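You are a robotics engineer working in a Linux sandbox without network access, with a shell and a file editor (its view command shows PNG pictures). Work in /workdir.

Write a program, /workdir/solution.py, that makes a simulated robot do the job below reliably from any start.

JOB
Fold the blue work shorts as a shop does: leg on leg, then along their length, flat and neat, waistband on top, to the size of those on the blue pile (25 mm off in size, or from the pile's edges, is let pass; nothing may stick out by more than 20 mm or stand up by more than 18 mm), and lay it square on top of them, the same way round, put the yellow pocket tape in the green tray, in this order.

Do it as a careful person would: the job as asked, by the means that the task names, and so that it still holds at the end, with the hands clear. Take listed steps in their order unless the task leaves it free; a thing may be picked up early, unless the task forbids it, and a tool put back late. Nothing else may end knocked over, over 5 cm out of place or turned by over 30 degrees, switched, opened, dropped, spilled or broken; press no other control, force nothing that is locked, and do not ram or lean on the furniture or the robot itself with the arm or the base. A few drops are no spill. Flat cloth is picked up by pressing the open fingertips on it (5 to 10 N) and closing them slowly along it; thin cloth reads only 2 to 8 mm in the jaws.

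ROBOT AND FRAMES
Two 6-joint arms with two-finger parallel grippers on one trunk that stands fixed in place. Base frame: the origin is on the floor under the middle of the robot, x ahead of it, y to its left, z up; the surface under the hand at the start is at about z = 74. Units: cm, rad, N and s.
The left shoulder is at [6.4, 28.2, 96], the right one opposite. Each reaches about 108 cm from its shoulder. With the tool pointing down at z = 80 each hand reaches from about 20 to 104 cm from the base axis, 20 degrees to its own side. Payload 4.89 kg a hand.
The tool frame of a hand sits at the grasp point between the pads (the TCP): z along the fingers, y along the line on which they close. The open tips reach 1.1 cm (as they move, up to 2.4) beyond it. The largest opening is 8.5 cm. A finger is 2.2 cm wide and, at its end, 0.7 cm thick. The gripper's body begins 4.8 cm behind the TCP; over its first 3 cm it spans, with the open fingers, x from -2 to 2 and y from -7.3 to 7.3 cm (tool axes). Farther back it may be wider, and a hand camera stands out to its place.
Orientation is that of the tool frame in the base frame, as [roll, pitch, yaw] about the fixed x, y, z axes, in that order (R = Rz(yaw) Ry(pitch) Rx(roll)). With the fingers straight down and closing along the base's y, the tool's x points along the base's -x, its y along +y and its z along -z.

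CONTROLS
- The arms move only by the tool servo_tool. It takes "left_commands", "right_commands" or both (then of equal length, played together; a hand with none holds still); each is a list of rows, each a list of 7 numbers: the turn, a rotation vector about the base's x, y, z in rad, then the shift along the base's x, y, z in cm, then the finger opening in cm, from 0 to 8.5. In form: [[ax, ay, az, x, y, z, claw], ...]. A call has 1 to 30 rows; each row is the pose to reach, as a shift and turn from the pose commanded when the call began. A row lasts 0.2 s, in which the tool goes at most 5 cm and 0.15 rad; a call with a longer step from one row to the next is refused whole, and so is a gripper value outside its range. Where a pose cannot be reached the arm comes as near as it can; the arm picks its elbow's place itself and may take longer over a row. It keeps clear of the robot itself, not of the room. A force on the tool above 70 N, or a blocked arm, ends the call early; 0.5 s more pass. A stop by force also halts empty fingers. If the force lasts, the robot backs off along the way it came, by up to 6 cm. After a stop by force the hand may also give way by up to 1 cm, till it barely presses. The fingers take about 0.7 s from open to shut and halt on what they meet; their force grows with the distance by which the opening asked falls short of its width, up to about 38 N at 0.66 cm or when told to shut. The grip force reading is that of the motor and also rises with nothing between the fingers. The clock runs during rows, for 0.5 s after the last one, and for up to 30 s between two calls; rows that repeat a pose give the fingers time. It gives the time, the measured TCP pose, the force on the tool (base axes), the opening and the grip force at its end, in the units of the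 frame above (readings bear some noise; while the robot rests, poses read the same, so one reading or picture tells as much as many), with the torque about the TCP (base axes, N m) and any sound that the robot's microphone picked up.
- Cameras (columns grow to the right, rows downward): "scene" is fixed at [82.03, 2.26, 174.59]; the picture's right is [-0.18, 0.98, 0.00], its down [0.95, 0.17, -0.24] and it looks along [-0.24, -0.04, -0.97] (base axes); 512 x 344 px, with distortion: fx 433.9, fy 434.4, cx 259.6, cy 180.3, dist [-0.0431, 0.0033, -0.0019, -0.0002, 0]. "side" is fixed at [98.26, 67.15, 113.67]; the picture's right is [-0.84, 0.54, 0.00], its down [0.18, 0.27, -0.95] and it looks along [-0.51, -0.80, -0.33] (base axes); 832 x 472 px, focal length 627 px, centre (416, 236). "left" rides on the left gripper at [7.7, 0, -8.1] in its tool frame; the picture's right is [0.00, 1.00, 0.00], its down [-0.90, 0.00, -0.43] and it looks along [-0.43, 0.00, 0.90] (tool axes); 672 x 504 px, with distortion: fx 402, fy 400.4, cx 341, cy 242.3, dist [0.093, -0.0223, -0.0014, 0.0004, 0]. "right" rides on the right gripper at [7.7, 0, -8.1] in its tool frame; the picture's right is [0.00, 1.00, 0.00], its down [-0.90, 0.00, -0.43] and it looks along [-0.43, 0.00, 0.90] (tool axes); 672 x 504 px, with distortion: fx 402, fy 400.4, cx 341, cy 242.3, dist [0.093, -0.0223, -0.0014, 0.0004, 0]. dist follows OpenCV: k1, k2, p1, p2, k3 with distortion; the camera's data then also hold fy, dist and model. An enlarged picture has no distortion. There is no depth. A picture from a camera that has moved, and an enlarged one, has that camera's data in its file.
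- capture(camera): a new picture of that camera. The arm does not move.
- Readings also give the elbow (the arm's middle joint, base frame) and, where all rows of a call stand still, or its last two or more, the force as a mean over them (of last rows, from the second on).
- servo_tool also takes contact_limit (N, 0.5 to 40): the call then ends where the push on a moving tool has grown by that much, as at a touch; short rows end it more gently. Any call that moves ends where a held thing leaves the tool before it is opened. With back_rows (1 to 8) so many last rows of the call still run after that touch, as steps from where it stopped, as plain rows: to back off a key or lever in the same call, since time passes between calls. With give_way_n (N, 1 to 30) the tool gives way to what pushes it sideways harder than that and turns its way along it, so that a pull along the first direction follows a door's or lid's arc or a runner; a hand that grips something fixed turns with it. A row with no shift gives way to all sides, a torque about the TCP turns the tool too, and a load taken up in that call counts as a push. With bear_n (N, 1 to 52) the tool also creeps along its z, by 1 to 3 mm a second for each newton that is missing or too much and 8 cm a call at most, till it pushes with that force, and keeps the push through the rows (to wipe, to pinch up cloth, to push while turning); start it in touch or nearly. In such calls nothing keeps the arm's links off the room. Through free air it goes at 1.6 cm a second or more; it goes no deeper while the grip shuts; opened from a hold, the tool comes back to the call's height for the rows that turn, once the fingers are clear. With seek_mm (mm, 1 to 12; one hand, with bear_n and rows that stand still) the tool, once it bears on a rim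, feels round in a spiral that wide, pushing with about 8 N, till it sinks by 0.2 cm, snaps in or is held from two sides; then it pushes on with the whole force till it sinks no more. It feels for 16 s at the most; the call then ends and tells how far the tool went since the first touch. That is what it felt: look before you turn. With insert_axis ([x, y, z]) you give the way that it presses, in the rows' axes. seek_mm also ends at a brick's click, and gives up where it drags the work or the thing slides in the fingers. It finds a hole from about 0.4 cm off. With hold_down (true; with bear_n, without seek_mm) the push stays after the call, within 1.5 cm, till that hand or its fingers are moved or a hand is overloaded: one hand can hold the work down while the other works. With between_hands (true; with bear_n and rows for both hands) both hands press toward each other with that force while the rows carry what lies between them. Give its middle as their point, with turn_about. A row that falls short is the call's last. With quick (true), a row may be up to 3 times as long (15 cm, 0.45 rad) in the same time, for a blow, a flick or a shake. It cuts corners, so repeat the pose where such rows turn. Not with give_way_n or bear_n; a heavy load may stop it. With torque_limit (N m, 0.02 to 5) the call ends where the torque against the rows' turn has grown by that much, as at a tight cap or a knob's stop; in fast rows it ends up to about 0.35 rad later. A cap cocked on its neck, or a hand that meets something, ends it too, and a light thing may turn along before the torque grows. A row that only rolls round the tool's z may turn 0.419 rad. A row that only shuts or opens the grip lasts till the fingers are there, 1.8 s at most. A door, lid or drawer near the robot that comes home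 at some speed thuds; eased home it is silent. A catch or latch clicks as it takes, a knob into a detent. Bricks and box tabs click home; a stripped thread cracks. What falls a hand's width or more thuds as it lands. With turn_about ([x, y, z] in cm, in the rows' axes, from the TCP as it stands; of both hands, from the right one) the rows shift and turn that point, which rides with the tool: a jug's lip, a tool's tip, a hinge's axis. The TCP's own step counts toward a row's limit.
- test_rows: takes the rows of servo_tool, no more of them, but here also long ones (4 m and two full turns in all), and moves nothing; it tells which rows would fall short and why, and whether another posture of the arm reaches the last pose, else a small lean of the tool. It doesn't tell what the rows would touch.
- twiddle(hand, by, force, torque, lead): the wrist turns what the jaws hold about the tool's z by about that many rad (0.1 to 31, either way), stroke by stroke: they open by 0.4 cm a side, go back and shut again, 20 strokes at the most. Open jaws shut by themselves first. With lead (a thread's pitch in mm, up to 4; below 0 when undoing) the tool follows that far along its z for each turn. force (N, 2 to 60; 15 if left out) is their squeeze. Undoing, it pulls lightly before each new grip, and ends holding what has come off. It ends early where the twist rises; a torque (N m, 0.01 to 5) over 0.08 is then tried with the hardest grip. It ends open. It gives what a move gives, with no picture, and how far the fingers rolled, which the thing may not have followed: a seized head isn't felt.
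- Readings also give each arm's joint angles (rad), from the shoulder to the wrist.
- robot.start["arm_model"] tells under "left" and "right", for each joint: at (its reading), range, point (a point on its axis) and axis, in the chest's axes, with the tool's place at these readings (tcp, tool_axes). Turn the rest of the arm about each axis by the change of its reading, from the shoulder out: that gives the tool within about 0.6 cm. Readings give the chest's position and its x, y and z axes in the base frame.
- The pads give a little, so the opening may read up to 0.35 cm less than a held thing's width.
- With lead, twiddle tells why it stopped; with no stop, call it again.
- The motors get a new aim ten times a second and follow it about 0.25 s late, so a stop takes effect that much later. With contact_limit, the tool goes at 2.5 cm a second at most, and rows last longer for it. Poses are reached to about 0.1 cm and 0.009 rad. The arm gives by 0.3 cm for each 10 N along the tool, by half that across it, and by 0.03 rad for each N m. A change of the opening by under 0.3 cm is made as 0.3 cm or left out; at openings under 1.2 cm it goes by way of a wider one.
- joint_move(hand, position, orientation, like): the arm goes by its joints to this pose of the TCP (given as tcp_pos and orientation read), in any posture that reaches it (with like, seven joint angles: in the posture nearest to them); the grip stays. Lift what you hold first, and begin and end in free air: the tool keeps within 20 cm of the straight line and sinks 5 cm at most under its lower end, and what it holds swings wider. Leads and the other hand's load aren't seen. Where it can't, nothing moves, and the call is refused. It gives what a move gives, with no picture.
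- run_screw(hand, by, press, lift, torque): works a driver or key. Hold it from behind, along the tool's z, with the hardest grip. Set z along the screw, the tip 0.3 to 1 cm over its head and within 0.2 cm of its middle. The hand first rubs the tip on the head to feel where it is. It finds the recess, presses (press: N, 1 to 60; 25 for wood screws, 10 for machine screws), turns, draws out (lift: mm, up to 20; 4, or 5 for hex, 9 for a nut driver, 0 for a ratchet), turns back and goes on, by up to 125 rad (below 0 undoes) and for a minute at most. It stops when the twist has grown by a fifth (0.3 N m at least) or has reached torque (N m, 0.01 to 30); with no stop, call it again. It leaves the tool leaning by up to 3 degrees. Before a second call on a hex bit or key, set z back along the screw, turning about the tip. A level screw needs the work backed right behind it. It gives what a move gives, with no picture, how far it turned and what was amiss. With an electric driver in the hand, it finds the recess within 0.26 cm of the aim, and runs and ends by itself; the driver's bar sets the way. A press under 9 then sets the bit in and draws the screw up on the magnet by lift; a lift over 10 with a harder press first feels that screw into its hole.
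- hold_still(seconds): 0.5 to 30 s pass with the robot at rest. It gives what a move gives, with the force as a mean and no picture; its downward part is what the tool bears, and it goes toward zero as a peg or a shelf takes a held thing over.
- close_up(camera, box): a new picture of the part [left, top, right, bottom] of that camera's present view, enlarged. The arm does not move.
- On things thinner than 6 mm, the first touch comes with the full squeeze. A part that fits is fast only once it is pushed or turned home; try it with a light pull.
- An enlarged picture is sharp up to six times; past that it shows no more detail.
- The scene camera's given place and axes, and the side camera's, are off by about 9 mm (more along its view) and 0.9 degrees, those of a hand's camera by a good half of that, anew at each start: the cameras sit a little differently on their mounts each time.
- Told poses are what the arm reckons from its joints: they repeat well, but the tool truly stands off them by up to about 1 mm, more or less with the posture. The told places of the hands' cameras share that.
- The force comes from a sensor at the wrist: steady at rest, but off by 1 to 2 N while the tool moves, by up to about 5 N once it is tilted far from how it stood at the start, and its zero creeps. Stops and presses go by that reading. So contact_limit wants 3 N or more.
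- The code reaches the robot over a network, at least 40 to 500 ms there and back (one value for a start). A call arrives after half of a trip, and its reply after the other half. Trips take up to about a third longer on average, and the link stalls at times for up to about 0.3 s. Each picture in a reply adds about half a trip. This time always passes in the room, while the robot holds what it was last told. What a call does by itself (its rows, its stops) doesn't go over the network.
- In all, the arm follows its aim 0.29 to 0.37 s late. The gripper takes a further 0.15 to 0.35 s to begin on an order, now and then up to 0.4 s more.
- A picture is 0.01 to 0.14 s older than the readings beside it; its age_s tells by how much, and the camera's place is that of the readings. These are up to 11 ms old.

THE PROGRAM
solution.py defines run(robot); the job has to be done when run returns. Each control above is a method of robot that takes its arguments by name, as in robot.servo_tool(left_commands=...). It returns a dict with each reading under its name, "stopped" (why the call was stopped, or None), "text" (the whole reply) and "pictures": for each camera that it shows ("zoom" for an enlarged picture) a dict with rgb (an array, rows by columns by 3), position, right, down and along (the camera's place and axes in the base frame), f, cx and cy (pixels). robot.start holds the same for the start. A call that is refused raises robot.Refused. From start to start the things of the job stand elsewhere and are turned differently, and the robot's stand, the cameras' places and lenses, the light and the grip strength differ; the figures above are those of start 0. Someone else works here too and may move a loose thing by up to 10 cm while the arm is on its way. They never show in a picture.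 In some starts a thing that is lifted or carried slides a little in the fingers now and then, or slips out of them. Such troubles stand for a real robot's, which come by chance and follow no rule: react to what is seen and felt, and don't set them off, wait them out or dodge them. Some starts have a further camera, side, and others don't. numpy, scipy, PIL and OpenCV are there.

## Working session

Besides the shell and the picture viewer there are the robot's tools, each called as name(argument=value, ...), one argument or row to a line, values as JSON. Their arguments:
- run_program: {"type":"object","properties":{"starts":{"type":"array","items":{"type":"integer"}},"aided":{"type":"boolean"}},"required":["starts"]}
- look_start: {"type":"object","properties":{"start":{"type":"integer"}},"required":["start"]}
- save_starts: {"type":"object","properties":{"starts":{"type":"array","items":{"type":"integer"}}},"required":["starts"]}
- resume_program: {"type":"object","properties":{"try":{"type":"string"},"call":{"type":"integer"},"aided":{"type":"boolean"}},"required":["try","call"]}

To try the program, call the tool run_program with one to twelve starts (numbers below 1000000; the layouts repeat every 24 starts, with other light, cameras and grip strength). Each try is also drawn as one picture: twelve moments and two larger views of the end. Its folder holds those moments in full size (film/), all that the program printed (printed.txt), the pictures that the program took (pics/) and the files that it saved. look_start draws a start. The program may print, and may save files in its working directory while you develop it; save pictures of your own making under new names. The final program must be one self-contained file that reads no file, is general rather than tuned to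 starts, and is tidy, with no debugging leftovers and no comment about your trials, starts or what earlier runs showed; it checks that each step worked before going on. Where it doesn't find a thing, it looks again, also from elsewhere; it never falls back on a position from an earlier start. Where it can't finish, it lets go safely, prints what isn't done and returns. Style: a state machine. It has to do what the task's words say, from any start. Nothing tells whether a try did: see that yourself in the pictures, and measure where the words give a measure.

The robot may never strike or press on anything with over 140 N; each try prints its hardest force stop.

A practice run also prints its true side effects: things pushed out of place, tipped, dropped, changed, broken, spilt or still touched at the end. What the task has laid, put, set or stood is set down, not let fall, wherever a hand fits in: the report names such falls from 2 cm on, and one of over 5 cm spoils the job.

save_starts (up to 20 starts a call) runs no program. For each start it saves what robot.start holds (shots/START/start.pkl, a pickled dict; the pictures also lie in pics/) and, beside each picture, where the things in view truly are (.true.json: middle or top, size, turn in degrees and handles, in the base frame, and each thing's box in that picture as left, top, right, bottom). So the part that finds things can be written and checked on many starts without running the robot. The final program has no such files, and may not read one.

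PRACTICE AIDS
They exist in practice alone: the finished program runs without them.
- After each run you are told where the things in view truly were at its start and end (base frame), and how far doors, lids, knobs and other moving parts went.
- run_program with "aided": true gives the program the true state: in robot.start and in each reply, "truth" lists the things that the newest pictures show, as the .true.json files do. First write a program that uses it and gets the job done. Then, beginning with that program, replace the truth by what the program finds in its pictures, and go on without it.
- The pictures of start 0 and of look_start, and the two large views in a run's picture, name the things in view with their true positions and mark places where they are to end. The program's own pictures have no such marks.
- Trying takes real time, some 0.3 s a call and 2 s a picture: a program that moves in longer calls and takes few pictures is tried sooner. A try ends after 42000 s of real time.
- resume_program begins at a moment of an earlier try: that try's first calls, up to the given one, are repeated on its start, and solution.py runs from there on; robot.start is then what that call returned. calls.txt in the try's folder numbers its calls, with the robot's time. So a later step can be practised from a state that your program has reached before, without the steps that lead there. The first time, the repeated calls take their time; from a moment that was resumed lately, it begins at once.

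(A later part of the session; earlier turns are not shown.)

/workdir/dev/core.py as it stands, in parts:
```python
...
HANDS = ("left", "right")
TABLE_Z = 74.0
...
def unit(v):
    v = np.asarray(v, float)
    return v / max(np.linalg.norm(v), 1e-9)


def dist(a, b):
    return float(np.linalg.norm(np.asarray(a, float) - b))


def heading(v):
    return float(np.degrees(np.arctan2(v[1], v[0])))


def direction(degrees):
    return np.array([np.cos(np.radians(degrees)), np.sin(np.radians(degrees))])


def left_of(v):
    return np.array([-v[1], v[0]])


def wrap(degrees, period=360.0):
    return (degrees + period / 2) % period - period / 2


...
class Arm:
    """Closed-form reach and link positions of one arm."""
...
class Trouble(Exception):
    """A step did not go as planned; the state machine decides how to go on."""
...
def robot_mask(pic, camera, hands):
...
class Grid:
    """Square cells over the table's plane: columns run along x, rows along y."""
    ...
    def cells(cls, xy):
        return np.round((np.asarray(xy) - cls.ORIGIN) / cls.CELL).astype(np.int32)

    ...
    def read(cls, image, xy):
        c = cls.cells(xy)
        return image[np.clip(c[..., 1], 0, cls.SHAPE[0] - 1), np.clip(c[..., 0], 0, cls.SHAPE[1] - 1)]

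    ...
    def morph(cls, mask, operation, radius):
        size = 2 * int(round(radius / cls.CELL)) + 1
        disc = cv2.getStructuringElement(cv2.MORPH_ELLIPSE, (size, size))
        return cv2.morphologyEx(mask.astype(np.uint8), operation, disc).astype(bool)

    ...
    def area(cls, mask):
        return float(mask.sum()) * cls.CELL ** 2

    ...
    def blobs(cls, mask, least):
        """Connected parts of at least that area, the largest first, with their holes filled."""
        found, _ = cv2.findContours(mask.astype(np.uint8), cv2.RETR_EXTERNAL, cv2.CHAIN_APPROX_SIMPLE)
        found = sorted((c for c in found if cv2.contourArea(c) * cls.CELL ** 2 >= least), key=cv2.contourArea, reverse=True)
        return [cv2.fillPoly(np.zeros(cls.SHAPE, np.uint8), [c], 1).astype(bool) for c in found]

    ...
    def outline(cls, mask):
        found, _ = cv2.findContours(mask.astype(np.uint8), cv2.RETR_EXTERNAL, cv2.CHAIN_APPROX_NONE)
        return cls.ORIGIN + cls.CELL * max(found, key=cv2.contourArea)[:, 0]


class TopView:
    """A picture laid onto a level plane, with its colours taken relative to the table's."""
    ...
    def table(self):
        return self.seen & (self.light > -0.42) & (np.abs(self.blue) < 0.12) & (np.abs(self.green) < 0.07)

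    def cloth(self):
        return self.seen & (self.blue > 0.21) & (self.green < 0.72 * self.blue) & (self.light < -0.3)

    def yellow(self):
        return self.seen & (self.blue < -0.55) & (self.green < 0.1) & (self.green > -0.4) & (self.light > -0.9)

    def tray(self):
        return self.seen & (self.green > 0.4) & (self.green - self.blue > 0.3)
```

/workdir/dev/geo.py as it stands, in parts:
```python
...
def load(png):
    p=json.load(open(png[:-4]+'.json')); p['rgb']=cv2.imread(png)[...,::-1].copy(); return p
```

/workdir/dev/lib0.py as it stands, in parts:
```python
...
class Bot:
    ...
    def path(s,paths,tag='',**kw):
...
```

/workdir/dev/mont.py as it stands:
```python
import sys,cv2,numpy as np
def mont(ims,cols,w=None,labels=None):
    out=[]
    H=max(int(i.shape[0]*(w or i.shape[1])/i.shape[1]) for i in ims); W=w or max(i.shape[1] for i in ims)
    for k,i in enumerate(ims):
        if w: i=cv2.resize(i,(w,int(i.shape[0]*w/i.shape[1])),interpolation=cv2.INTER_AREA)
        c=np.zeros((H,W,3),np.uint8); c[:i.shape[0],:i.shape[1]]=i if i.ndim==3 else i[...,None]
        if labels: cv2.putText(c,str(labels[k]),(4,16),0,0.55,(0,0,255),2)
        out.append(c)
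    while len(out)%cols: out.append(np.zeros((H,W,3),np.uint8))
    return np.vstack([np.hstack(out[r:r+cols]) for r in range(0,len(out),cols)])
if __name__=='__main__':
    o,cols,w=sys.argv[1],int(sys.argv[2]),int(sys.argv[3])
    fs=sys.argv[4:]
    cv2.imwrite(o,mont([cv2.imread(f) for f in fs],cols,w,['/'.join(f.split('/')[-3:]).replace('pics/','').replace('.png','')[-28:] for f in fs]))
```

```bash
cd /workdir; ls runs/006_start0; cat > dev/off.py <<'E'
import sys,pickle,glob,re; sys.path.insert(0,'/workdir/dev')
from core import *
from mont import mont
np.set_printoptions(precision=1,suppress=True,linewidth=220)
S0=pickle.load(open('/workdir/shots/3/start.pkl','rb'))
ARM={h:Arm(S0,h) for h in HANDS}
def cap(f):
    p=pickle.load(open(f,'rb')); p['rgb']=cv2.imdecode(p['rgb'],1); s=p['state']
    p['hidden']=robot_mask(p,p['camera'],{h:(ARM[h],np.array(s[h+'_tcp_pos']),Rotation.from_euler('xyz',s[h+'_orientation']).as_matrix(),s[h+'_opening']) for h in HANDS})
    return p
def caps(run): return sorted(glob.glob(f'/workdir/runs/{run}/**/cap*.pkl',recursive=True))
def show(img):
    "grid image -> robot's view (x up, y left), BGR"
    if img.ndim==2: img=np.dstack([img.astype(np.uint8)*255]*3)
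    return np.ascontiguousarray(img.transpose(1,0,2)[::-1,::-1,::-1])
def poly(img,pts,col,closed=True,w=1): cv2.polylines(img,[Grid.cells(pts).reshape(-1,1,2)],closed,col,w)
def dot(img,p,col,r=4): cv2.circle(img,tuple(int(v) for v in Grid.cells(np.asarray(p)[:2])),r,col,-1)
E
python3 - <<'E'
import sys; sys.path.insert(0,'dev')
from off import *
ims=[]
for s in (0,2,6,7):
    for f in caps(f'006_start{s}'):
        p=cap(f); v=TopView(p)
        im=v.rgb.copy(); im[~v.seen]//=3
        for m,c in ((v.table(),(255,255,255)),(v.cloth(),(0,0,255)),(v.yellow(),(255,255,0)),(v.tray(),(0,255,0))): im[m]=(im[m]*0.5+np.array(c)*0.5)
        ims.append(show(im))
cv2.imwrite('dev/m1.png',mont(ims,5,400))
E
```

```text
calls.txt
cap002.pkl
cap003.pkl
cap005.pkl
cap006.pkl
cap007.pkl
film
film.png
pics
printed.txt
solution.py
```

View /workdir/dev/m1.png

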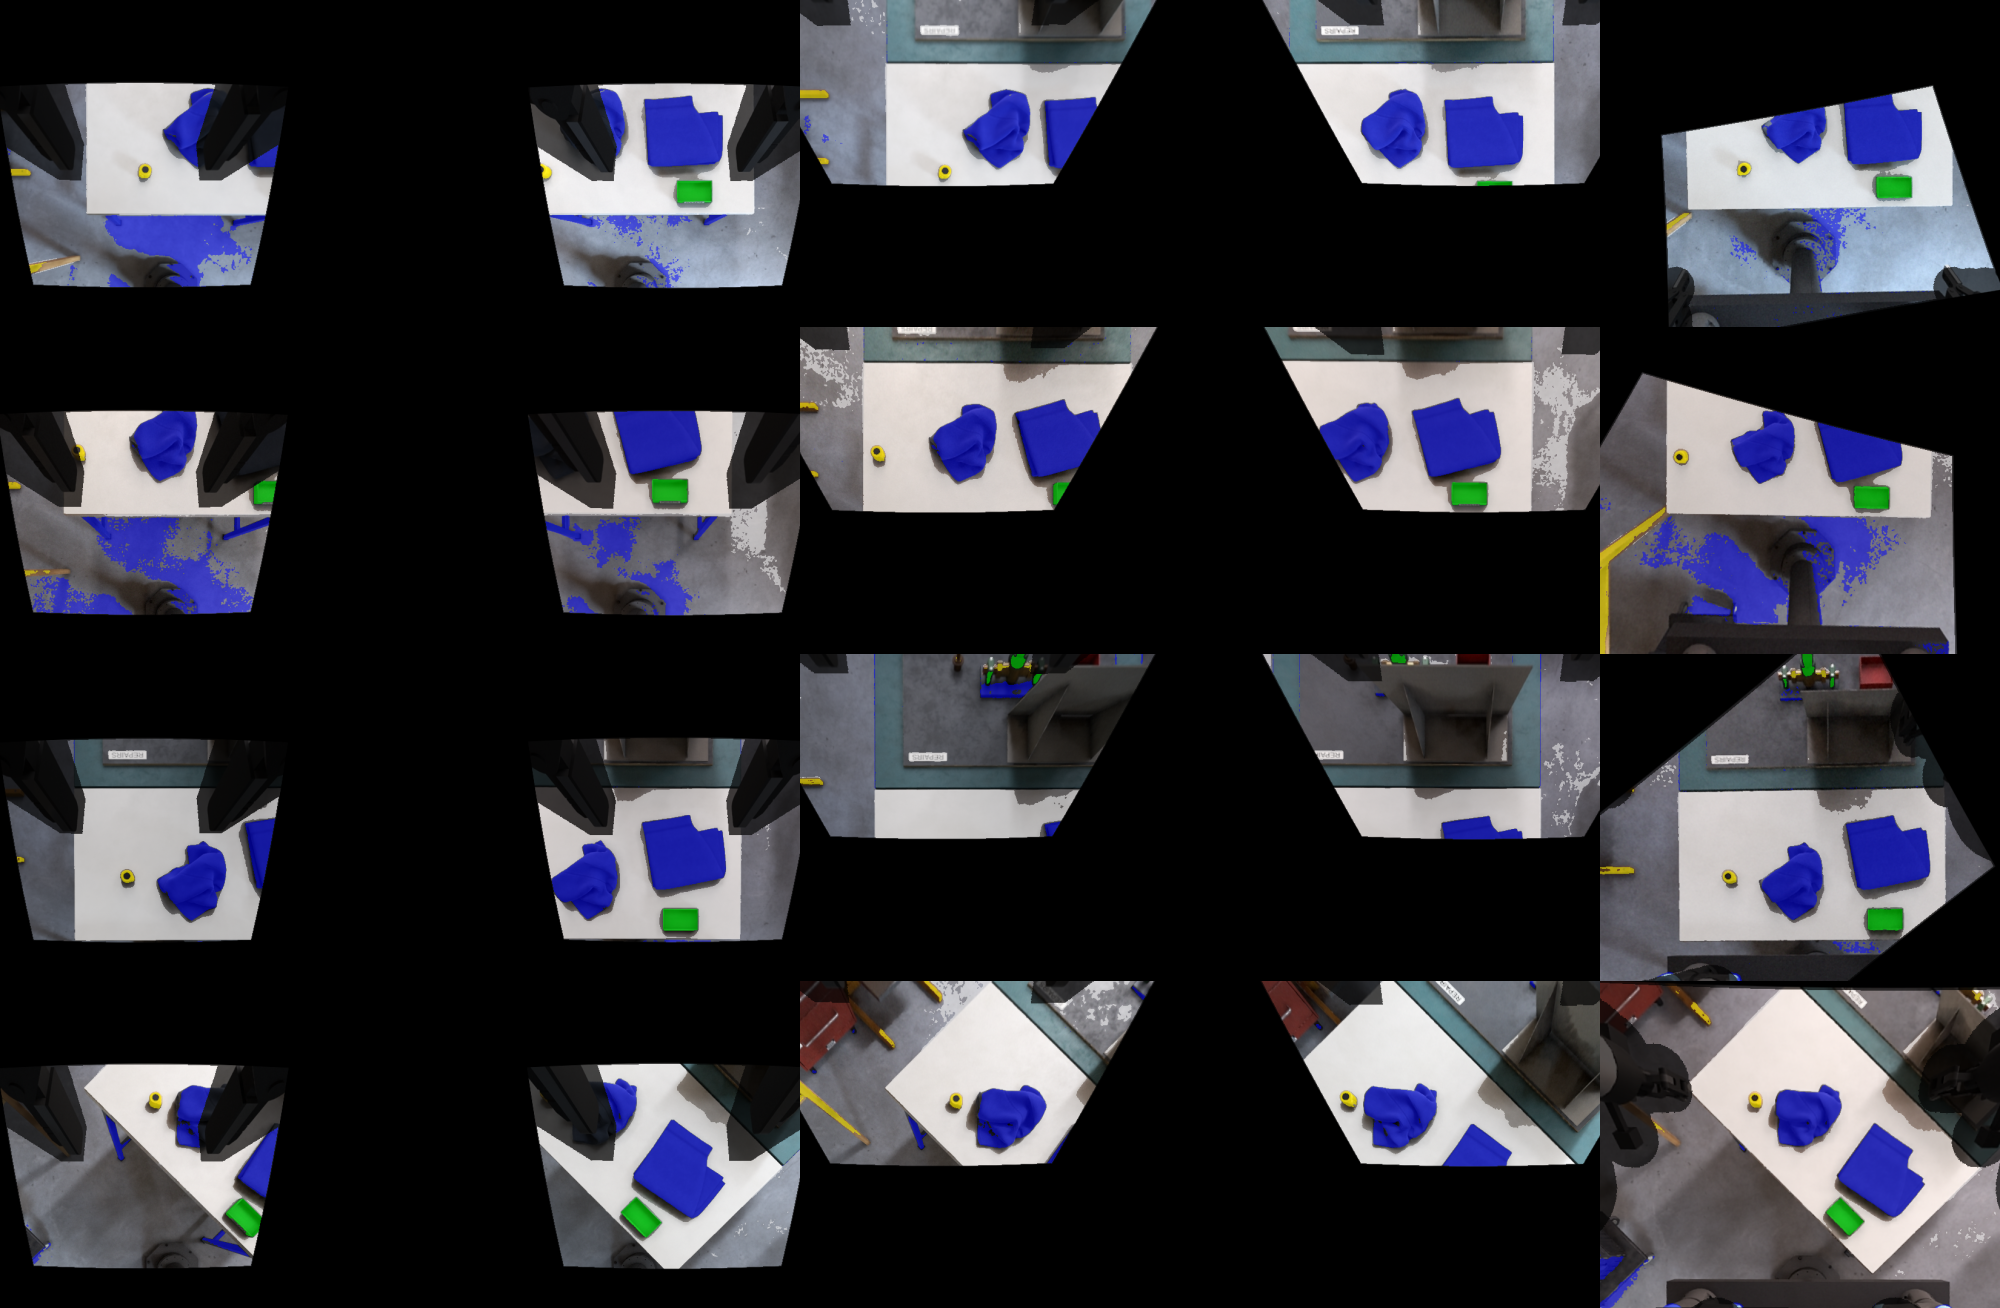

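```bash
cd /workdir; cat >> dev/core.py <<'E'


def fuse(views, kind):
    """Cells that every view which sees them shows as that kind, and the cells seen at all."""
    seen = np.any([v.seen for v in views], axis=0)
    return seen & np.all([getattr(v, kind)() | ~v.seen for v in views], axis=0), seen


def best_span(values):
    """First and last index of the run with the largest sum."""
    total = np.r_[0.0, np.cumsum(values)]
    last = int(np.argmax(total - np.minimum.accumulate(total)))
    return int(np.argmin(total[:last + 1])), last


class Table:
    """The rectangle of the table top; inward points from its near edge to its far edge."""

    def __init__(self, views):
        votes = np.zeros(Grid.SHAPE, np.float32)
        for v in views:
            plain = v.table()
            votes += np.where(plain, np.clip(1.4 + 5 * v.light, -0.3, 1), np.where(v.cloth() | v.tray(), -0.05, -1.0)) * v.seen
        votes = np.clip(votes, -1, 1) - 0.02
        parts = Grid.blobs(Grid.morph(votes > 0.5, cv2.MORPH_OPEN, 1.5), 1500.0)
        if not parts:
            raise Trouble("the table is not in view")
        (cx, cy), (w, h), angle = cv2.minAreaRect(Grid.outline(parts[0]).astype(np.float32))
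        angle += 90.0 if w > h else 0.0
        angle += 180.0 if direction(angle) @ (cx, cy) < 0 else 0.0
        fits = [self.fit(votes, np.array([cx, cy]), angle + change) for change in np.arange(-6.0, 6.1, 1.0)]
        _, self.yaw, self.middle, self.half = max(fits, key=lambda f: f[0])
        self.yaw = wrap(self.yaw)
        self.inward = direction(self.yaw)
        self.across = left_of(self.inward)
        self.mask = self.clearance(Grid.XY) > 0.0

    @staticmethod
    def fit(votes, middle, yaw):
        steps = np.arange(-80.0, 80.0, 0.5)
        axes = np.array([direction(yaw), left_of(direction(yaw))])
        patch = Grid.read(votes, middle + steps[:, None, None] * axes[0] + steps[None, :, None] * axes[1])
        rows, cols = (130, 190), (90, 230)
        for _ in range(3):
            rows = best_span(patch[:, cols[0]:cols[1]].sum(1))
            cols = best_span(patch[rows[0]:rows[1]].sum(0))
        spans = np.array([rows, cols]) * 0.5 - 80.25
        return patch[rows[0]:rows[1], cols[0]:cols[1]].sum(), yaw, middle + spans.mean(1) @ axes, np.diff(spans)[:, 0] / 2

    def clearance(self, xy):
        """How far a point lies inside the nearest edge."""
        d = np.asarray(xy) - self.middle
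        return np.minimum(self.half[0] - np.abs(d @ self.inward), self.half[1] - np.abs(d @ self.across))


def corners(mask, radius=4.0):
    """Convex corners of an outline, the sharpest first, as (tip, inward direction, opening angle)."""
    size = 2 * int(radius / Grid.CELL) + 1
    disc = cv2.getStructuringElement(cv2.MORPH_ELLIPSE, (size, size)).astype(np.float32)
    line = Grid.outline(mask)
    angle = 360.0 * Grid.read(cv2.filter2D(mask.astype(np.float32), -1, disc / disc.sum()), line)
    inside, found = Grid.XY[mask], []
    for k in np.argsort(angle):
        if angle[k] > 150.0:
            break
        if all(dist(line[k], tip) > 1.5 * radius for tip, _, _ in found):
            near = inside[np.linalg.norm(inside - line[k], axis=1) < 1.3 * radius]
            found.append((line[k], unit(near.mean(0) - line[k]), float(angle[k])))
    return found


def find_tape(pic, table):
    """Middle of the tape's top, and the heading of its nose."""
    view = TopView(pic, TABLE_Z + 2.4, table.mask)
    parts = Grid.blobs(Grid.morph(view.yellow() & (table.clearance(Grid.XY) > -2.0), cv2.MORPH_CLOSE, 0.5), 8.0)
    if not parts or Grid.area(parts[0]) > 50.0 or not view.seen[Grid.morph(parts[0], cv2.MORPH_DILATE, 0.5)].all():
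        return None
    label = parts[0] & (view.light < -0.7) & (view.blue > -0.3)
    middle = Grid.XY[label if Grid.area(label) > 2.0 else parts[0]].mean(0)
    rim = Grid.outline(parts[0]) - middle
    return middle, heading(rim[np.argmax(np.linalg.norm(rim, axis=1))])


def find_tray(pic, table):
    """Middle of the tray and the heading of its long side."""
    view = TopView(pic, TABLE_Z + 1.9, table.mask)
    parts = Grid.blobs(Grid.morph(view.tray() & (table.clearance(Grid.XY) > -2.0), cv2.MORPH_CLOSE, 0.5), 70.0)
    if not parts or not view.seen[Grid.morph(parts[0], cv2.MORPH_DILATE, 0.5)].all():
        return None
    middle, (w, h), angle = cv2.minAreaRect(Grid.outline(parts[0]).astype(np.float32))
    return np.array(middle), angle + (90.0 if h > w else 0.0)
E
python3 - <<'E'
import sys,time; sys.path.insert(0,'dev')
from off import *
ims=[]
for s in (0,1,2,5,6,7,8,9,11,17,22,23):
    P=[cap(f) for f in caps(f'006_start{s}')]; t0=time.time()
    V=[TopView(p) for p in P[:4]]; T=Table(V); t1=time.time()
    m,seen=fuse(V,'cloth'); m&=T.mask
    tr={t['name']:t for p in P for t in p['truth'] if 'centre' in t}
    print(s,round(T.yaw,1),T.middle,T.half,'%.2f'%(t1-t0),'tape',[np.r_[r[0]-tr['yellow pocket tape']['centre'][:2],wrap(r[1]-tr['yellow pocket tape']['yaw'])] for r in [find_tape(p,T) for p in P[:4]] if r],'tray',[np.r_[r[0]-tr['green tray']['centre'][:2],wrap(r[1]-tr['green tray']['yaw'],180)] for r in [find_tray(p,T) for p in P[:4]] if r])
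    im=np.zeros(Grid.SHAPE+(3,),np.uint8)
    for v in V: im[v.seen]=v.rgb[v.seen]
    poly(im,Grid.outline(T.mask),(255,0,0))
    for b in Grid.blobs(Grid.morph(m,cv2.MORPH_OPEN,0.5),100):
        poly(im,Grid.outline(b),(0,255,0))
        for k,(c,d,a) in enumerate(corners(b)): dot(im,c,(255,0,0) if k==0 else (255,255,0))
    ims.append(show(im))
cv2.imwrite('dev/m1.png',mont(ims,4,480))
E
```

```text
Traceback (most recent call last):
  File "<stdin>", line 9, in <module>
KeyError: 'green tray'
```

View /workdir/dev/m1.png

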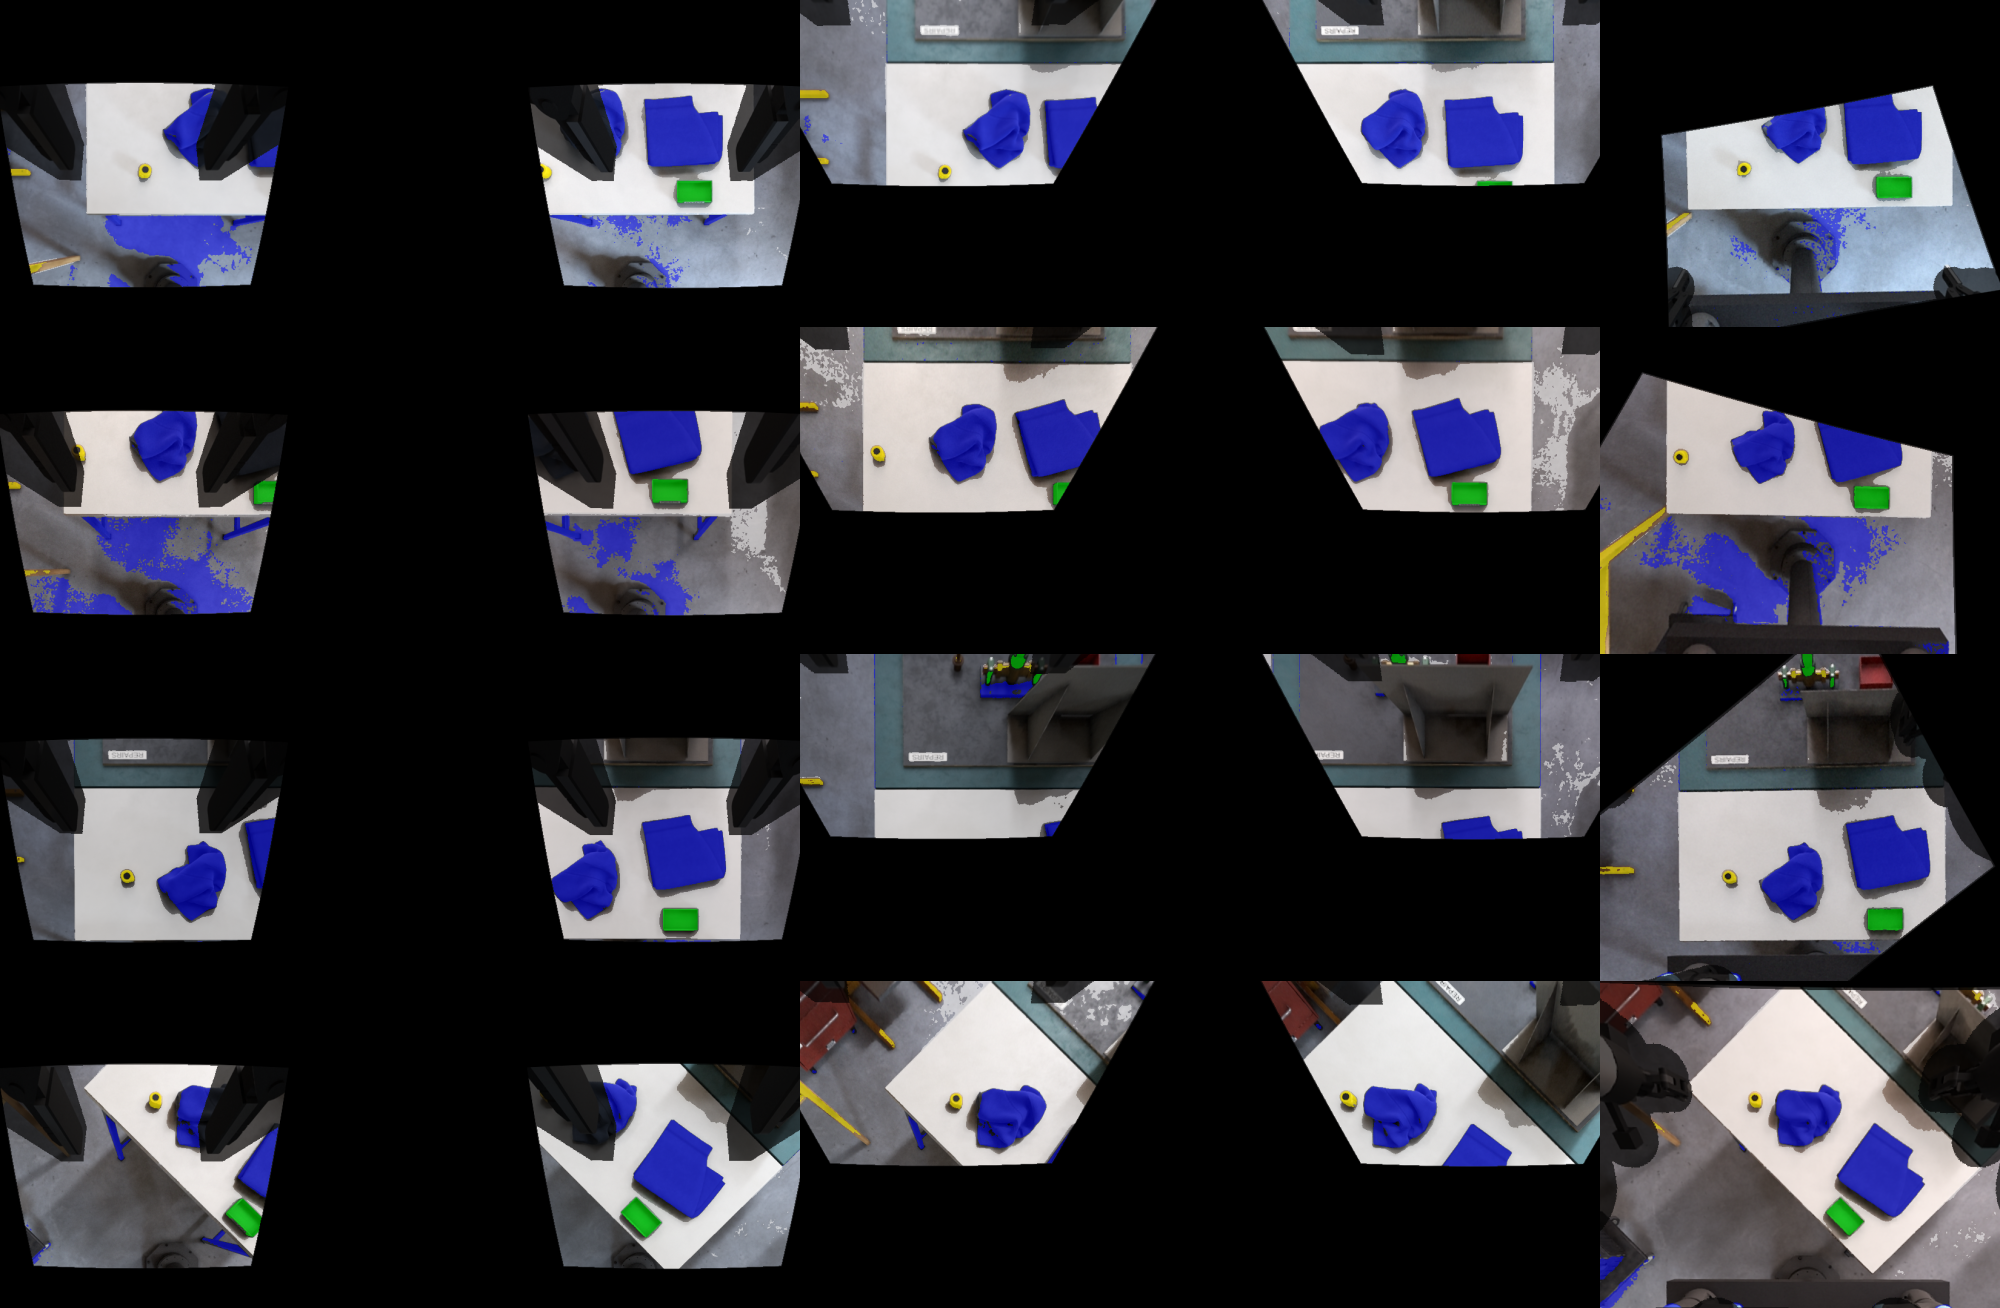

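```bash
cd /workdir; ls; ls dev runs; cat dev/core.py
```

```text
dev
pics
runs
shots
solution.py
start0
dev:
core.py
dbg.py
e1.py
e2.py
e3.py
geo.py
kin.py
lib0.py
m1.png
m15.png
m2.png
m3.png
m9.png
mont.py
off.py

runs:
002_start1
004_start3
005_start15
005_start3
005_start9
006_start0
006_start1
006_start11
006_start17
006_start2
006_start22
006_start23
006_start5
006_start6
006_start7
006_start8
006_start9
import cv2
import numpy as np
from scipy.spatial.transform import Rotation

HANDS = ("left", "right")
TABLE_Z = 74.0
UP = np.array([0.0, 0.0, 1.0])
DOWN = np.diag([-1.0, 1.0, -1.0])
WIDE = 8.5


# ---------------------------------------------------------------- geometry

def unit(v):
    v = np.asarray(v, float)
    return v / max(np.linalg.norm(v), 1e-9)


def dist(a, b):
    return float(np.linalg.norm(np.asarray(a, float) - b))


def heading(v):
    return float(np.degrees(np.arctan2(v[1], v[0])))


def direction(degrees):
    return np.array([np.cos(np.radians(degrees)), np.sin(np.radians(degrees))])


def left_of(v):
    return np.array([-v[1], v[0]])


def wrap(degrees, period=360.0):
    return (degrees + period / 2) % period - period / 2


def at(xy, z):
    return np.array([xy[0], xy[1], z], float)


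def turn(axis, degrees):
    return Rotation.from_rotvec(unit(axis) * np.radians(degrees)).as_matrix()


def tool(yaw, tilt=0.0, towards=None):
    """Fingers down and turned by yaw, then their tips swung by tilt towards a heading."""
    axis = at(-left_of(direction(yaw if towards is None else towards)), 0.0)
    return turn(axis, tilt) @ turn(UP, yaw) @ DOWN


class Arm:
    """Closed-form reach and link positions of one arm."""

    OFFSET, UPPER, FORE, WRIST, TOOL = 13.3, 42.5, 39.2, 10.0, 24.2

    def __init__(self, start, hand):
        self.side = 1.0 if hand == "left" else -1.0
        self.base = np.add(start["arm_model"][hand]["point"][0], start["chest position"])

    def azimuth(self, pos):
        d = np.asarray(pos[:2], float) - self.base[:2]
        return heading(d) + self.side * np.degrees(np.arcsin(self.OFFSET / max(np.linalg.norm(d), 14.0)))

    def wrist(self, pos, rot):
        centre = pos - self.TOOL * rot[:, 2]
        normal = at(left_of(direction(self.azimuth(centre))), 0.0)
        axis = unit(np.cross(rot[:, 2], normal))
        return centre, normal, axis, centre - self.WRIST * axis + self.side * self.OFFSET * normal

    def reaches(self, pos, rot, spare=1.5):
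        _, normal, axis, wrist = self.wrist(pos, rot)
        return (22.0 < dist(wrist, self.base) < self.UPPER + self.FORE - spare
                and abs(normal @ rot[:, 2]) < 0.9 and axis @ rot[:, 0] < 0.9)

    def leaning(self, pos, yaw=None, least=0.0):
        """The orientation nearest to fingers down that reaches pos."""
        azimuth = self.azimuth(pos)
        for tilt in np.arange(least, 100.0, 2.5):
            rot = tool(azimuth if yaw is None else yaw, tilt, azimuth)
            if self.reaches(pos, rot):
                return rot
        return None

    def spheres(self, pos, rot):
        """Centres and radii of balls that cover the arm and its hand."""
        centre, normal, axis, wrist = self.wrist(pos, rot)
        line, span = unit(wrist - self.base), dist(wrist, self.base)
        along = (self.UPPER ** 2 - self.FORE ** 2 + span ** 2) / (2 * span)
        elbow = self.base + along * line + np.sqrt(max(self.UPPER ** 2 - along ** 2, 0)) * np.cross(line, normal)
        inward = -self.side * self.OFFSET * normal
        links = [(self.base + inward, elbow + inward, 7.5), (elbow + inward, elbow, 7.5), (elbow, wrist, 6.5),
                 (wrist, wrist + inward, 6.5), (wrist + inward - 3 * axis, centre, 6.5),
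                 (centre - 3 * rot[:, 2], pos - 12 * rot[:, 2], 6.0),
                 (pos + rot @ [0, -5, -7], pos + rot @ [0, 5, -7], 4.0),
                 (pos + rot @ [0, -4, -1], pos + rot @ [0, 4, -1], 3.0),
                 (pos + rot @ [4, 0, -12], pos + rot @ [8, 0, -9], 4.0)]
        parts = [np.linspace([*a, r], [*b, r], int(dist(a, b) / 3) + 2) for a, b, r in links]
        return np.vstack(parts)


# ---------------------------------------------------------------- motion

class Trouble(Exception):
    """A step did not go as planned; the state machine decides how to go on."""


class Track:
    """Poses and openings of one hand, one for each row of 0.2 s."""

    def __init__(self, pos, rot, grip):
        self.rows = [(pos, rot, grip)]

    @property
    def pos(self):
        return self.rows[-1][0]

    @property
    def rot(self):
        return self.rows[-1][1]

    def to(self, pos=None, rot=None, grip=None, step=4.5, rows=1):
        p0, r0, g0 = self.rows[-1]
        p1 = p0 if pos is None else np.asarray(pos, float)
        spin = np.zeros(3) if rot is None else Rotation.from_matrix(rot @ r0.T).as_rotvec()
        g1 = g0 if grip is None else grip
        count = int(max(rows, np.ceil(dist(p0, p1) / step), np.ceil(np.linalg.norm(spin) / (0.03 * max(step, 4.5)))))
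        for s in np.arange(1, count + 1) / count:
            self.rows.append((p0 + s * (p1 - p0), Rotation.from_rotvec(s * spin).as_matrix() @ r0, g0 + s * (g1 - g0)))
        return self

    def wait(self, rows):
        self.rows += [self.rows[-1]] * rows
        return self


class Body:
    """The robot's two hands: where they are, and how they are moved."""

    def __init__(self, robot):
        self.robot = robot
        self.state = robot.start
        self.arm = {h: Arm(robot.start, h) for h in HANDS}
        self.aim = {h: (self.pos(h), self.rot(h), WIDE if self.opening(h) > 1.6 else 0.0) for h in HANDS}

    def pos(self, hand):
        return np.array(self.state[hand + "_tcp_pos"], float)

    def rot(self, hand):
        return Rotation.from_euler("xyz", self.state[hand + "_orientation"]).as_matrix()

    def opening(self, hand):
        return self.state[hand + "_opening"]

    def force(self, hand):
        return np.array(self.state[hand + "_wrist_force"], float)

    def track(self, hand):
        return Track(*self.aim[hand])

    def play(self, tracks, pressing=False, **options):
        """Runs the tracks together; returns why the robot stopped early, or None."""
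        count = max(len(t.rows) for t in tracks.values()) - 1
        for track in tracks.values():
            track.wait(count + 1 - len(track.rows))
        for first in range(1, count + 1, 30):
            commands, quick = {}, False
            for hand, track in tracks.items():
                p0, r0, _ = self.aim[hand]
                rows = [[*Rotation.from_matrix(r @ r0.T).as_rotvec(), *(p - p0), np.clip(g, 0.0, WIDE)]
                        for p, r, g in track.rows[first:first + 30]]
                steps = np.diff([[0.0] * 7] + rows, axis=0)
                quick |= bool(np.linalg.norm(steps[:, 3:6], axis=1).max() > 4.98
                              or np.linalg.norm(steps[:, :3], axis=1).max() > 0.149)
                commands[hand + "_commands"] = np.round(rows, 4).tolist()
            self.state = self.robot.servo_tool(**commands, **options, **({"quick": True} if quick else {}))
            stopped = self.state["stopped"]
            for hand, track in tracks.items():
                planned = track.rows[min(first + 29, count)]
                keep = pressing and not stopped and dist(planned[0], self.pos(hand)) < 1.5
                self.aim[hand] = planned if keep else (self.pos(hand), self.rot(hand), planned[2])
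            if stopped:
                return stopped
        return None

    def capture(self, camera):
        """A picture, with the parts that the robot itself hides marked."""
        pic = dict(self.robot.capture(camera=camera)["pictures"][camera])
        pic["hidden"] = robot_mask(pic, camera, {h: (self.arm[h], self.pos(h), self.rot(h), self.opening(h)) for h in HANDS})
        return pic


# ---------------------------------------------------------------- pictures

def project(pic, points):
    d = np.asarray(points, np.float32) - np.float32(pic["position"])
    depth = d @ np.float32(pic["along"])
    safe = np.maximum(depth, 0.5)
    x, y = d @ np.float32(pic["right"]) / safe, d @ np.float32(pic["down"]) / safe
    k1, k2, p1, p2, _ = pic.get("dist", np.zeros(5))
    r2 = np.minimum(x * x + y * y, 1.5)
    gain = 1 + r2 * (k1 + r2 * k2)
    u = pic["cx"] + pic["f"] * (x * gain + 2 * p1 * x * y + p2 * (r2 + 2 * x * x))
    v = pic["cy"] + pic.get("fy", pic["f"]) * (y * gain + 2 * p2 * x * y + p1 * (r2 + 2 * y * y))
    return np.stack([u, v], -1).astype(np.float32), depth


def robot_mask(pic, camera, hands):
    mask = np.zeros(pic["rgb"].shape[:2], np.uint8)
    for hand, (arm, pos, rot, opening) in hands.items():
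        if hand == camera:
            for side in (-1, 1):
                inner = opening / 2 - 0.25
                finger = [(x, side * y, z) for x in (-1.4, 1.4) for y, z in
                          ((inner, 2.5 - 0.017 * opening ** 2), (inner + 1.5, 2.5 - 0.017 * opening ** 2),
                           (inner + 3.6, -3.5), (inner - 0.6, -5.0), (inner + 3.6, -5.0))]
                pixels, _ = project(pic, pos + np.array(finger) @ rot.T)
                cv2.fillConvexPoly(mask, cv2.convexHull(pixels.astype(np.int32)), 1)
        else:
            balls = arm.spheres(pos, rot)
            for pixel, depth, radius in zip(*project(pic, balls[:, :3]), balls[:, 3]):
                if depth > 8.0:
                    cv2.circle(mask, (int(pixel[0]), int(pixel[1])), int(1.15 * pic["f"] * radius / depth), 1, -1)
    return mask.astype(bool)


class Grid:
    """Square cells over the table's plane: columns run along x, rows along y."""

    CELL = 0.25
    ORIGIN = np.array([5.0, -80.0])
    SHAPE = (660, 540)
    XY = ORIGIN + CELL * np.dstack(np.meshgrid(np.arange(SHAPE[1]), np.arange(SHAPE[0])))

    @classmethod
    def cells(cls, xy):
        return np.round((np.asarray(xy) - cls.ORIGIN) / cls.CELL).astype(np.int32)

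    @classmethod
    def fill(cls, polygon):
        return cv2.fillPoly(np.zeros(cls.SHAPE, np.uint8), [cls.cells(polygon)], 1).astype(bool)

    @classmethod
    def read(cls, image, xy):
        c = cls.cells(xy)
        return image[np.clip(c[..., 1], 0, cls.SHAPE[0] - 1), np.clip(c[..., 0], 0, cls.SHAPE[1] - 1)]

    @classmethod
    def morph(cls, mask, operation, radius):
        size = 2 * int(round(radius / cls.CELL)) + 1
        disc = cv2.getStructuringElement(cv2.MORPH_ELLIPSE, (size, size))
        return cv2.morphologyEx(mask.astype(np.uint8), operation, disc).astype(bool)

    @classmethod
    def depth(cls, mask):
        """How far each cell lies inside the mask."""
        return cls.CELL * cv2.distanceTransform(mask.astype(np.uint8), cv2.DIST_L2, 5)

    @classmethod
    def area(cls, mask):
        return float(mask.sum()) * cls.CELL ** 2

    @classmethod
    def blobs(cls, mask, least):
        """Connected parts of at least that area, the largest first, with their holes filled."""
        found, _ = cv2.findContours(mask.astype(np.uint8), cv2.RETR_EXTERNAL, cv2.CHAIN_APPROX_SIMPLE)
        found = sorted((c for c in found if cv2.contourArea(c) * cls.CELL ** 2 >= least), key=cv2.contourArea, reverse=True)
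        return [cv2.fillPoly(np.zeros(cls.SHAPE, np.uint8), [c], 1).astype(bool) for c in found]

    @classmethod
    def outline(cls, mask):
        found, _ = cv2.findContours(mask.astype(np.uint8), cv2.RETR_EXTERNAL, cv2.CHAIN_APPROX_NONE)
        return cls.ORIGIN + cls.CELL * max(found, key=cv2.contourArea)[:, 0]


class TopView:
    """A picture laid onto a level plane, with its colours taken relative to the table's."""

    def __init__(self, pic, z=TABLE_Z, table=None):
        pixels, depth = project(pic, np.dstack([Grid.XY, np.full(Grid.SHAPE, z)]))
        self.eye = np.asarray(pic["position"], float)
        self.rgb = cv2.remap(pic["rgb"], pixels, None, cv2.INTER_LINEAR)
        free = np.uint8(~pic["hidden"])
        free[:2] = free[-2:] = free[:, :2] = free[:, -2:] = 0
        self.seen = cv2.remap(free, pixels, None, cv2.INTER_NEAREST).astype(bool) & (depth > 1.0)
        colour = np.log(cv2.GaussianBlur(self.rgb.astype(np.float32), (0, 0), 0.8) + 3.0)
        where = self.seen if table is None else self.seen & table
        samples = colour[where][::7] if where.sum() > 700 else colour.reshape(-1, 3)[::7]
        warm = 2 * samples[:, 0] - samples[:, 2]
        white = np.median(samples[warm >= np.percentile(warm, 85)], axis=0)
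        colour -= white
        self.light = colour[..., 0]
        self.green = colour[..., 1] - colour[..., 0]
        self.blue = colour[..., 2] - colour[..., 0]

    def table(self):
        return self.seen & (self.light > -0.42) & (np.abs(self.blue) < 0.12) & (np.abs(self.green) < 0.07)

    def cloth(self):
        return self.seen & (self.blue > 0.21) & (self.green < 0.72 * self.blue) & (self.light < -0.3)

    def yellow(self):
        return self.seen & (self.blue < -0.55) & (self.green < 0.1) & (self.green > -0.4) & (self.light > -0.9)

    def tray(self):
        return self.seen & (self.green > 0.4) & (self.green - self.blue > 0.3)


def fuse(views, kind):
    """Cells that every view which sees them shows as that kind, and the cells seen at all."""
    seen = np.any([v.seen for v in views], axis=0)
    return seen & np.all([getattr(v, kind)() | ~v.seen for v in views], axis=0), seen


def best_span(values):
    """First and last index of the run with the largest sum."""
    total = np.r_[0.0, np.cumsum(values)]
    last = int(np.argmax(total - np.minimum.accumulate(total)))
    return int(np.argmin(total[:last + 1])), last


class Table:
    """The rectangle of the table top; inward points from its near edge to its far edge."""

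    def __init__(self, views):
        votes = np.zeros(Grid.SHAPE, np.float32)
        for v in views:
            plain = v.table()
            votes += np.where(plain, np.clip(1.4 + 5 * v.light, -0.3, 1), np.where(v.cloth() | v.tray(), -0.05, -1.0)) * v.seen
        votes = np.clip(votes, -1, 1) - 0.02
        parts = Grid.blobs(Grid.morph(votes > 0.5, cv2.MORPH_OPEN, 1.5), 1500.0)
        if not parts:
            raise Trouble("the table is not in view")
        (cx, cy), (w, h), angle = cv2.minAreaRect(Grid.outline(parts[0]).astype(np.float32))
        angle += 90.0 if w > h else 0.0
        angle += 180.0 if direction(angle) @ (cx, cy) < 0 else 0.0
        fits = [self.fit(votes, np.array([cx, cy]), angle + change) for change in np.arange(-6.0, 6.1, 1.0)]
        _, self.yaw, self.middle, self.half = max(fits, key=lambda f: f[0])
        self.yaw = wrap(self.yaw)
        self.inward = direction(self.yaw)
        self.across = left_of(self.inward)
        self.mask = self.clearance(Grid.XY) > 0.0

    @staticmethod
    def fit(votes, middle, yaw):
        steps = np.arange(-80.0, 80.0, 0.5)
        axes = np.array([direction(yaw), left_of(direction(yaw))])
        patch = Grid.read(votes, middle + steps[:, None, None] * axes[0] + steps[None, :, None] * axes[1])
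        rows, cols = (130, 190), (90, 230)
        for _ in range(3):
            rows = best_span(patch[:, cols[0]:cols[1]].sum(1))
            cols = best_span(patch[rows[0]:rows[1]].sum(0))
        spans = np.array([rows, cols]) * 0.5 - 80.25
        return patch[rows[0]:rows[1], cols[0]:cols[1]].sum(), yaw, middle + spans.mean(1) @ axes, np.diff(spans)[:, 0] / 2

    def clearance(self, xy):
        """How far a point lies inside the nearest edge."""
        d = np.asarray(xy) - self.middle
        return np.minimum(self.half[0] - np.abs(d @ self.inward), self.half[1] - np.abs(d @ self.across))


def corners(mask, radius=4.0):
    """Convex corners of an outline, the sharpest first, as (tip, inward direction, opening angle)."""
    size = 2 * int(radius / Grid.CELL) + 1
    disc = cv2.getStructuringElement(cv2.MORPH_ELLIPSE, (size, size)).astype(np.float32)
    line = Grid.outline(mask)
    angle = 360.0 * Grid.read(cv2.filter2D(mask.astype(np.float32), -1, disc / disc.sum()), line)
    inside, found = Grid.XY[mask], []
    for k in np.argsort(angle):
        if angle[k] > 150.0:
            break
        if all(dist(line[k], tip) > 1.5 * radius for tip, _, _ in found):
            near = inside[np.linalg.norm(inside - line[k], axis=1) < 1.3 * radius]
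            found.append((line[k], unit(near.mean(0) - line[k]), float(angle[k])))
    return found


def find_tape(pic, table):
    """Middle of the tape's top, and the heading of its nose."""
    view = TopView(pic, TABLE_Z + 2.4, table.mask)
    parts = Grid.blobs(Grid.morph(view.yellow() & (table.clearance(Grid.XY) > -2.0), cv2.MORPH_CLOSE, 0.5), 8.0)
    if not parts or Grid.area(parts[0]) > 50.0 or not view.seen[Grid.morph(parts[0], cv2.MORPH_DILATE, 0.5)].all():
        return None
    label = parts[0] & (view.light < -0.7) & (view.blue > -0.3)
    middle = Grid.XY[label if Grid.area(label) > 2.0 else parts[0]].mean(0)
    rim = Grid.outline(parts[0]) - middle
    return middle, heading(rim[np.argmax(np.linalg.norm(rim, axis=1))])


def find_tray(pic, table):
    """Middle of the tray and the heading of its long side."""
    view = TopView(pic, TABLE_Z + 1.9, table.mask)
    parts = Grid.blobs(Grid.morph(view.tray() & (table.clearance(Grid.XY) > -2.0), cv2.MORPH_CLOSE, 0.5), 70.0)
    if not parts or not view.seen[Grid.morph(parts[0], cv2.MORPH_DILATE, 0.5)].all():
        return None
    middle, (w, h), angle = cv2.minAreaRect(Grid.outline(parts[0]).astype(np.float32))
    return np.array(middle), angle + (90.0 if h > w else 0.0)
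```

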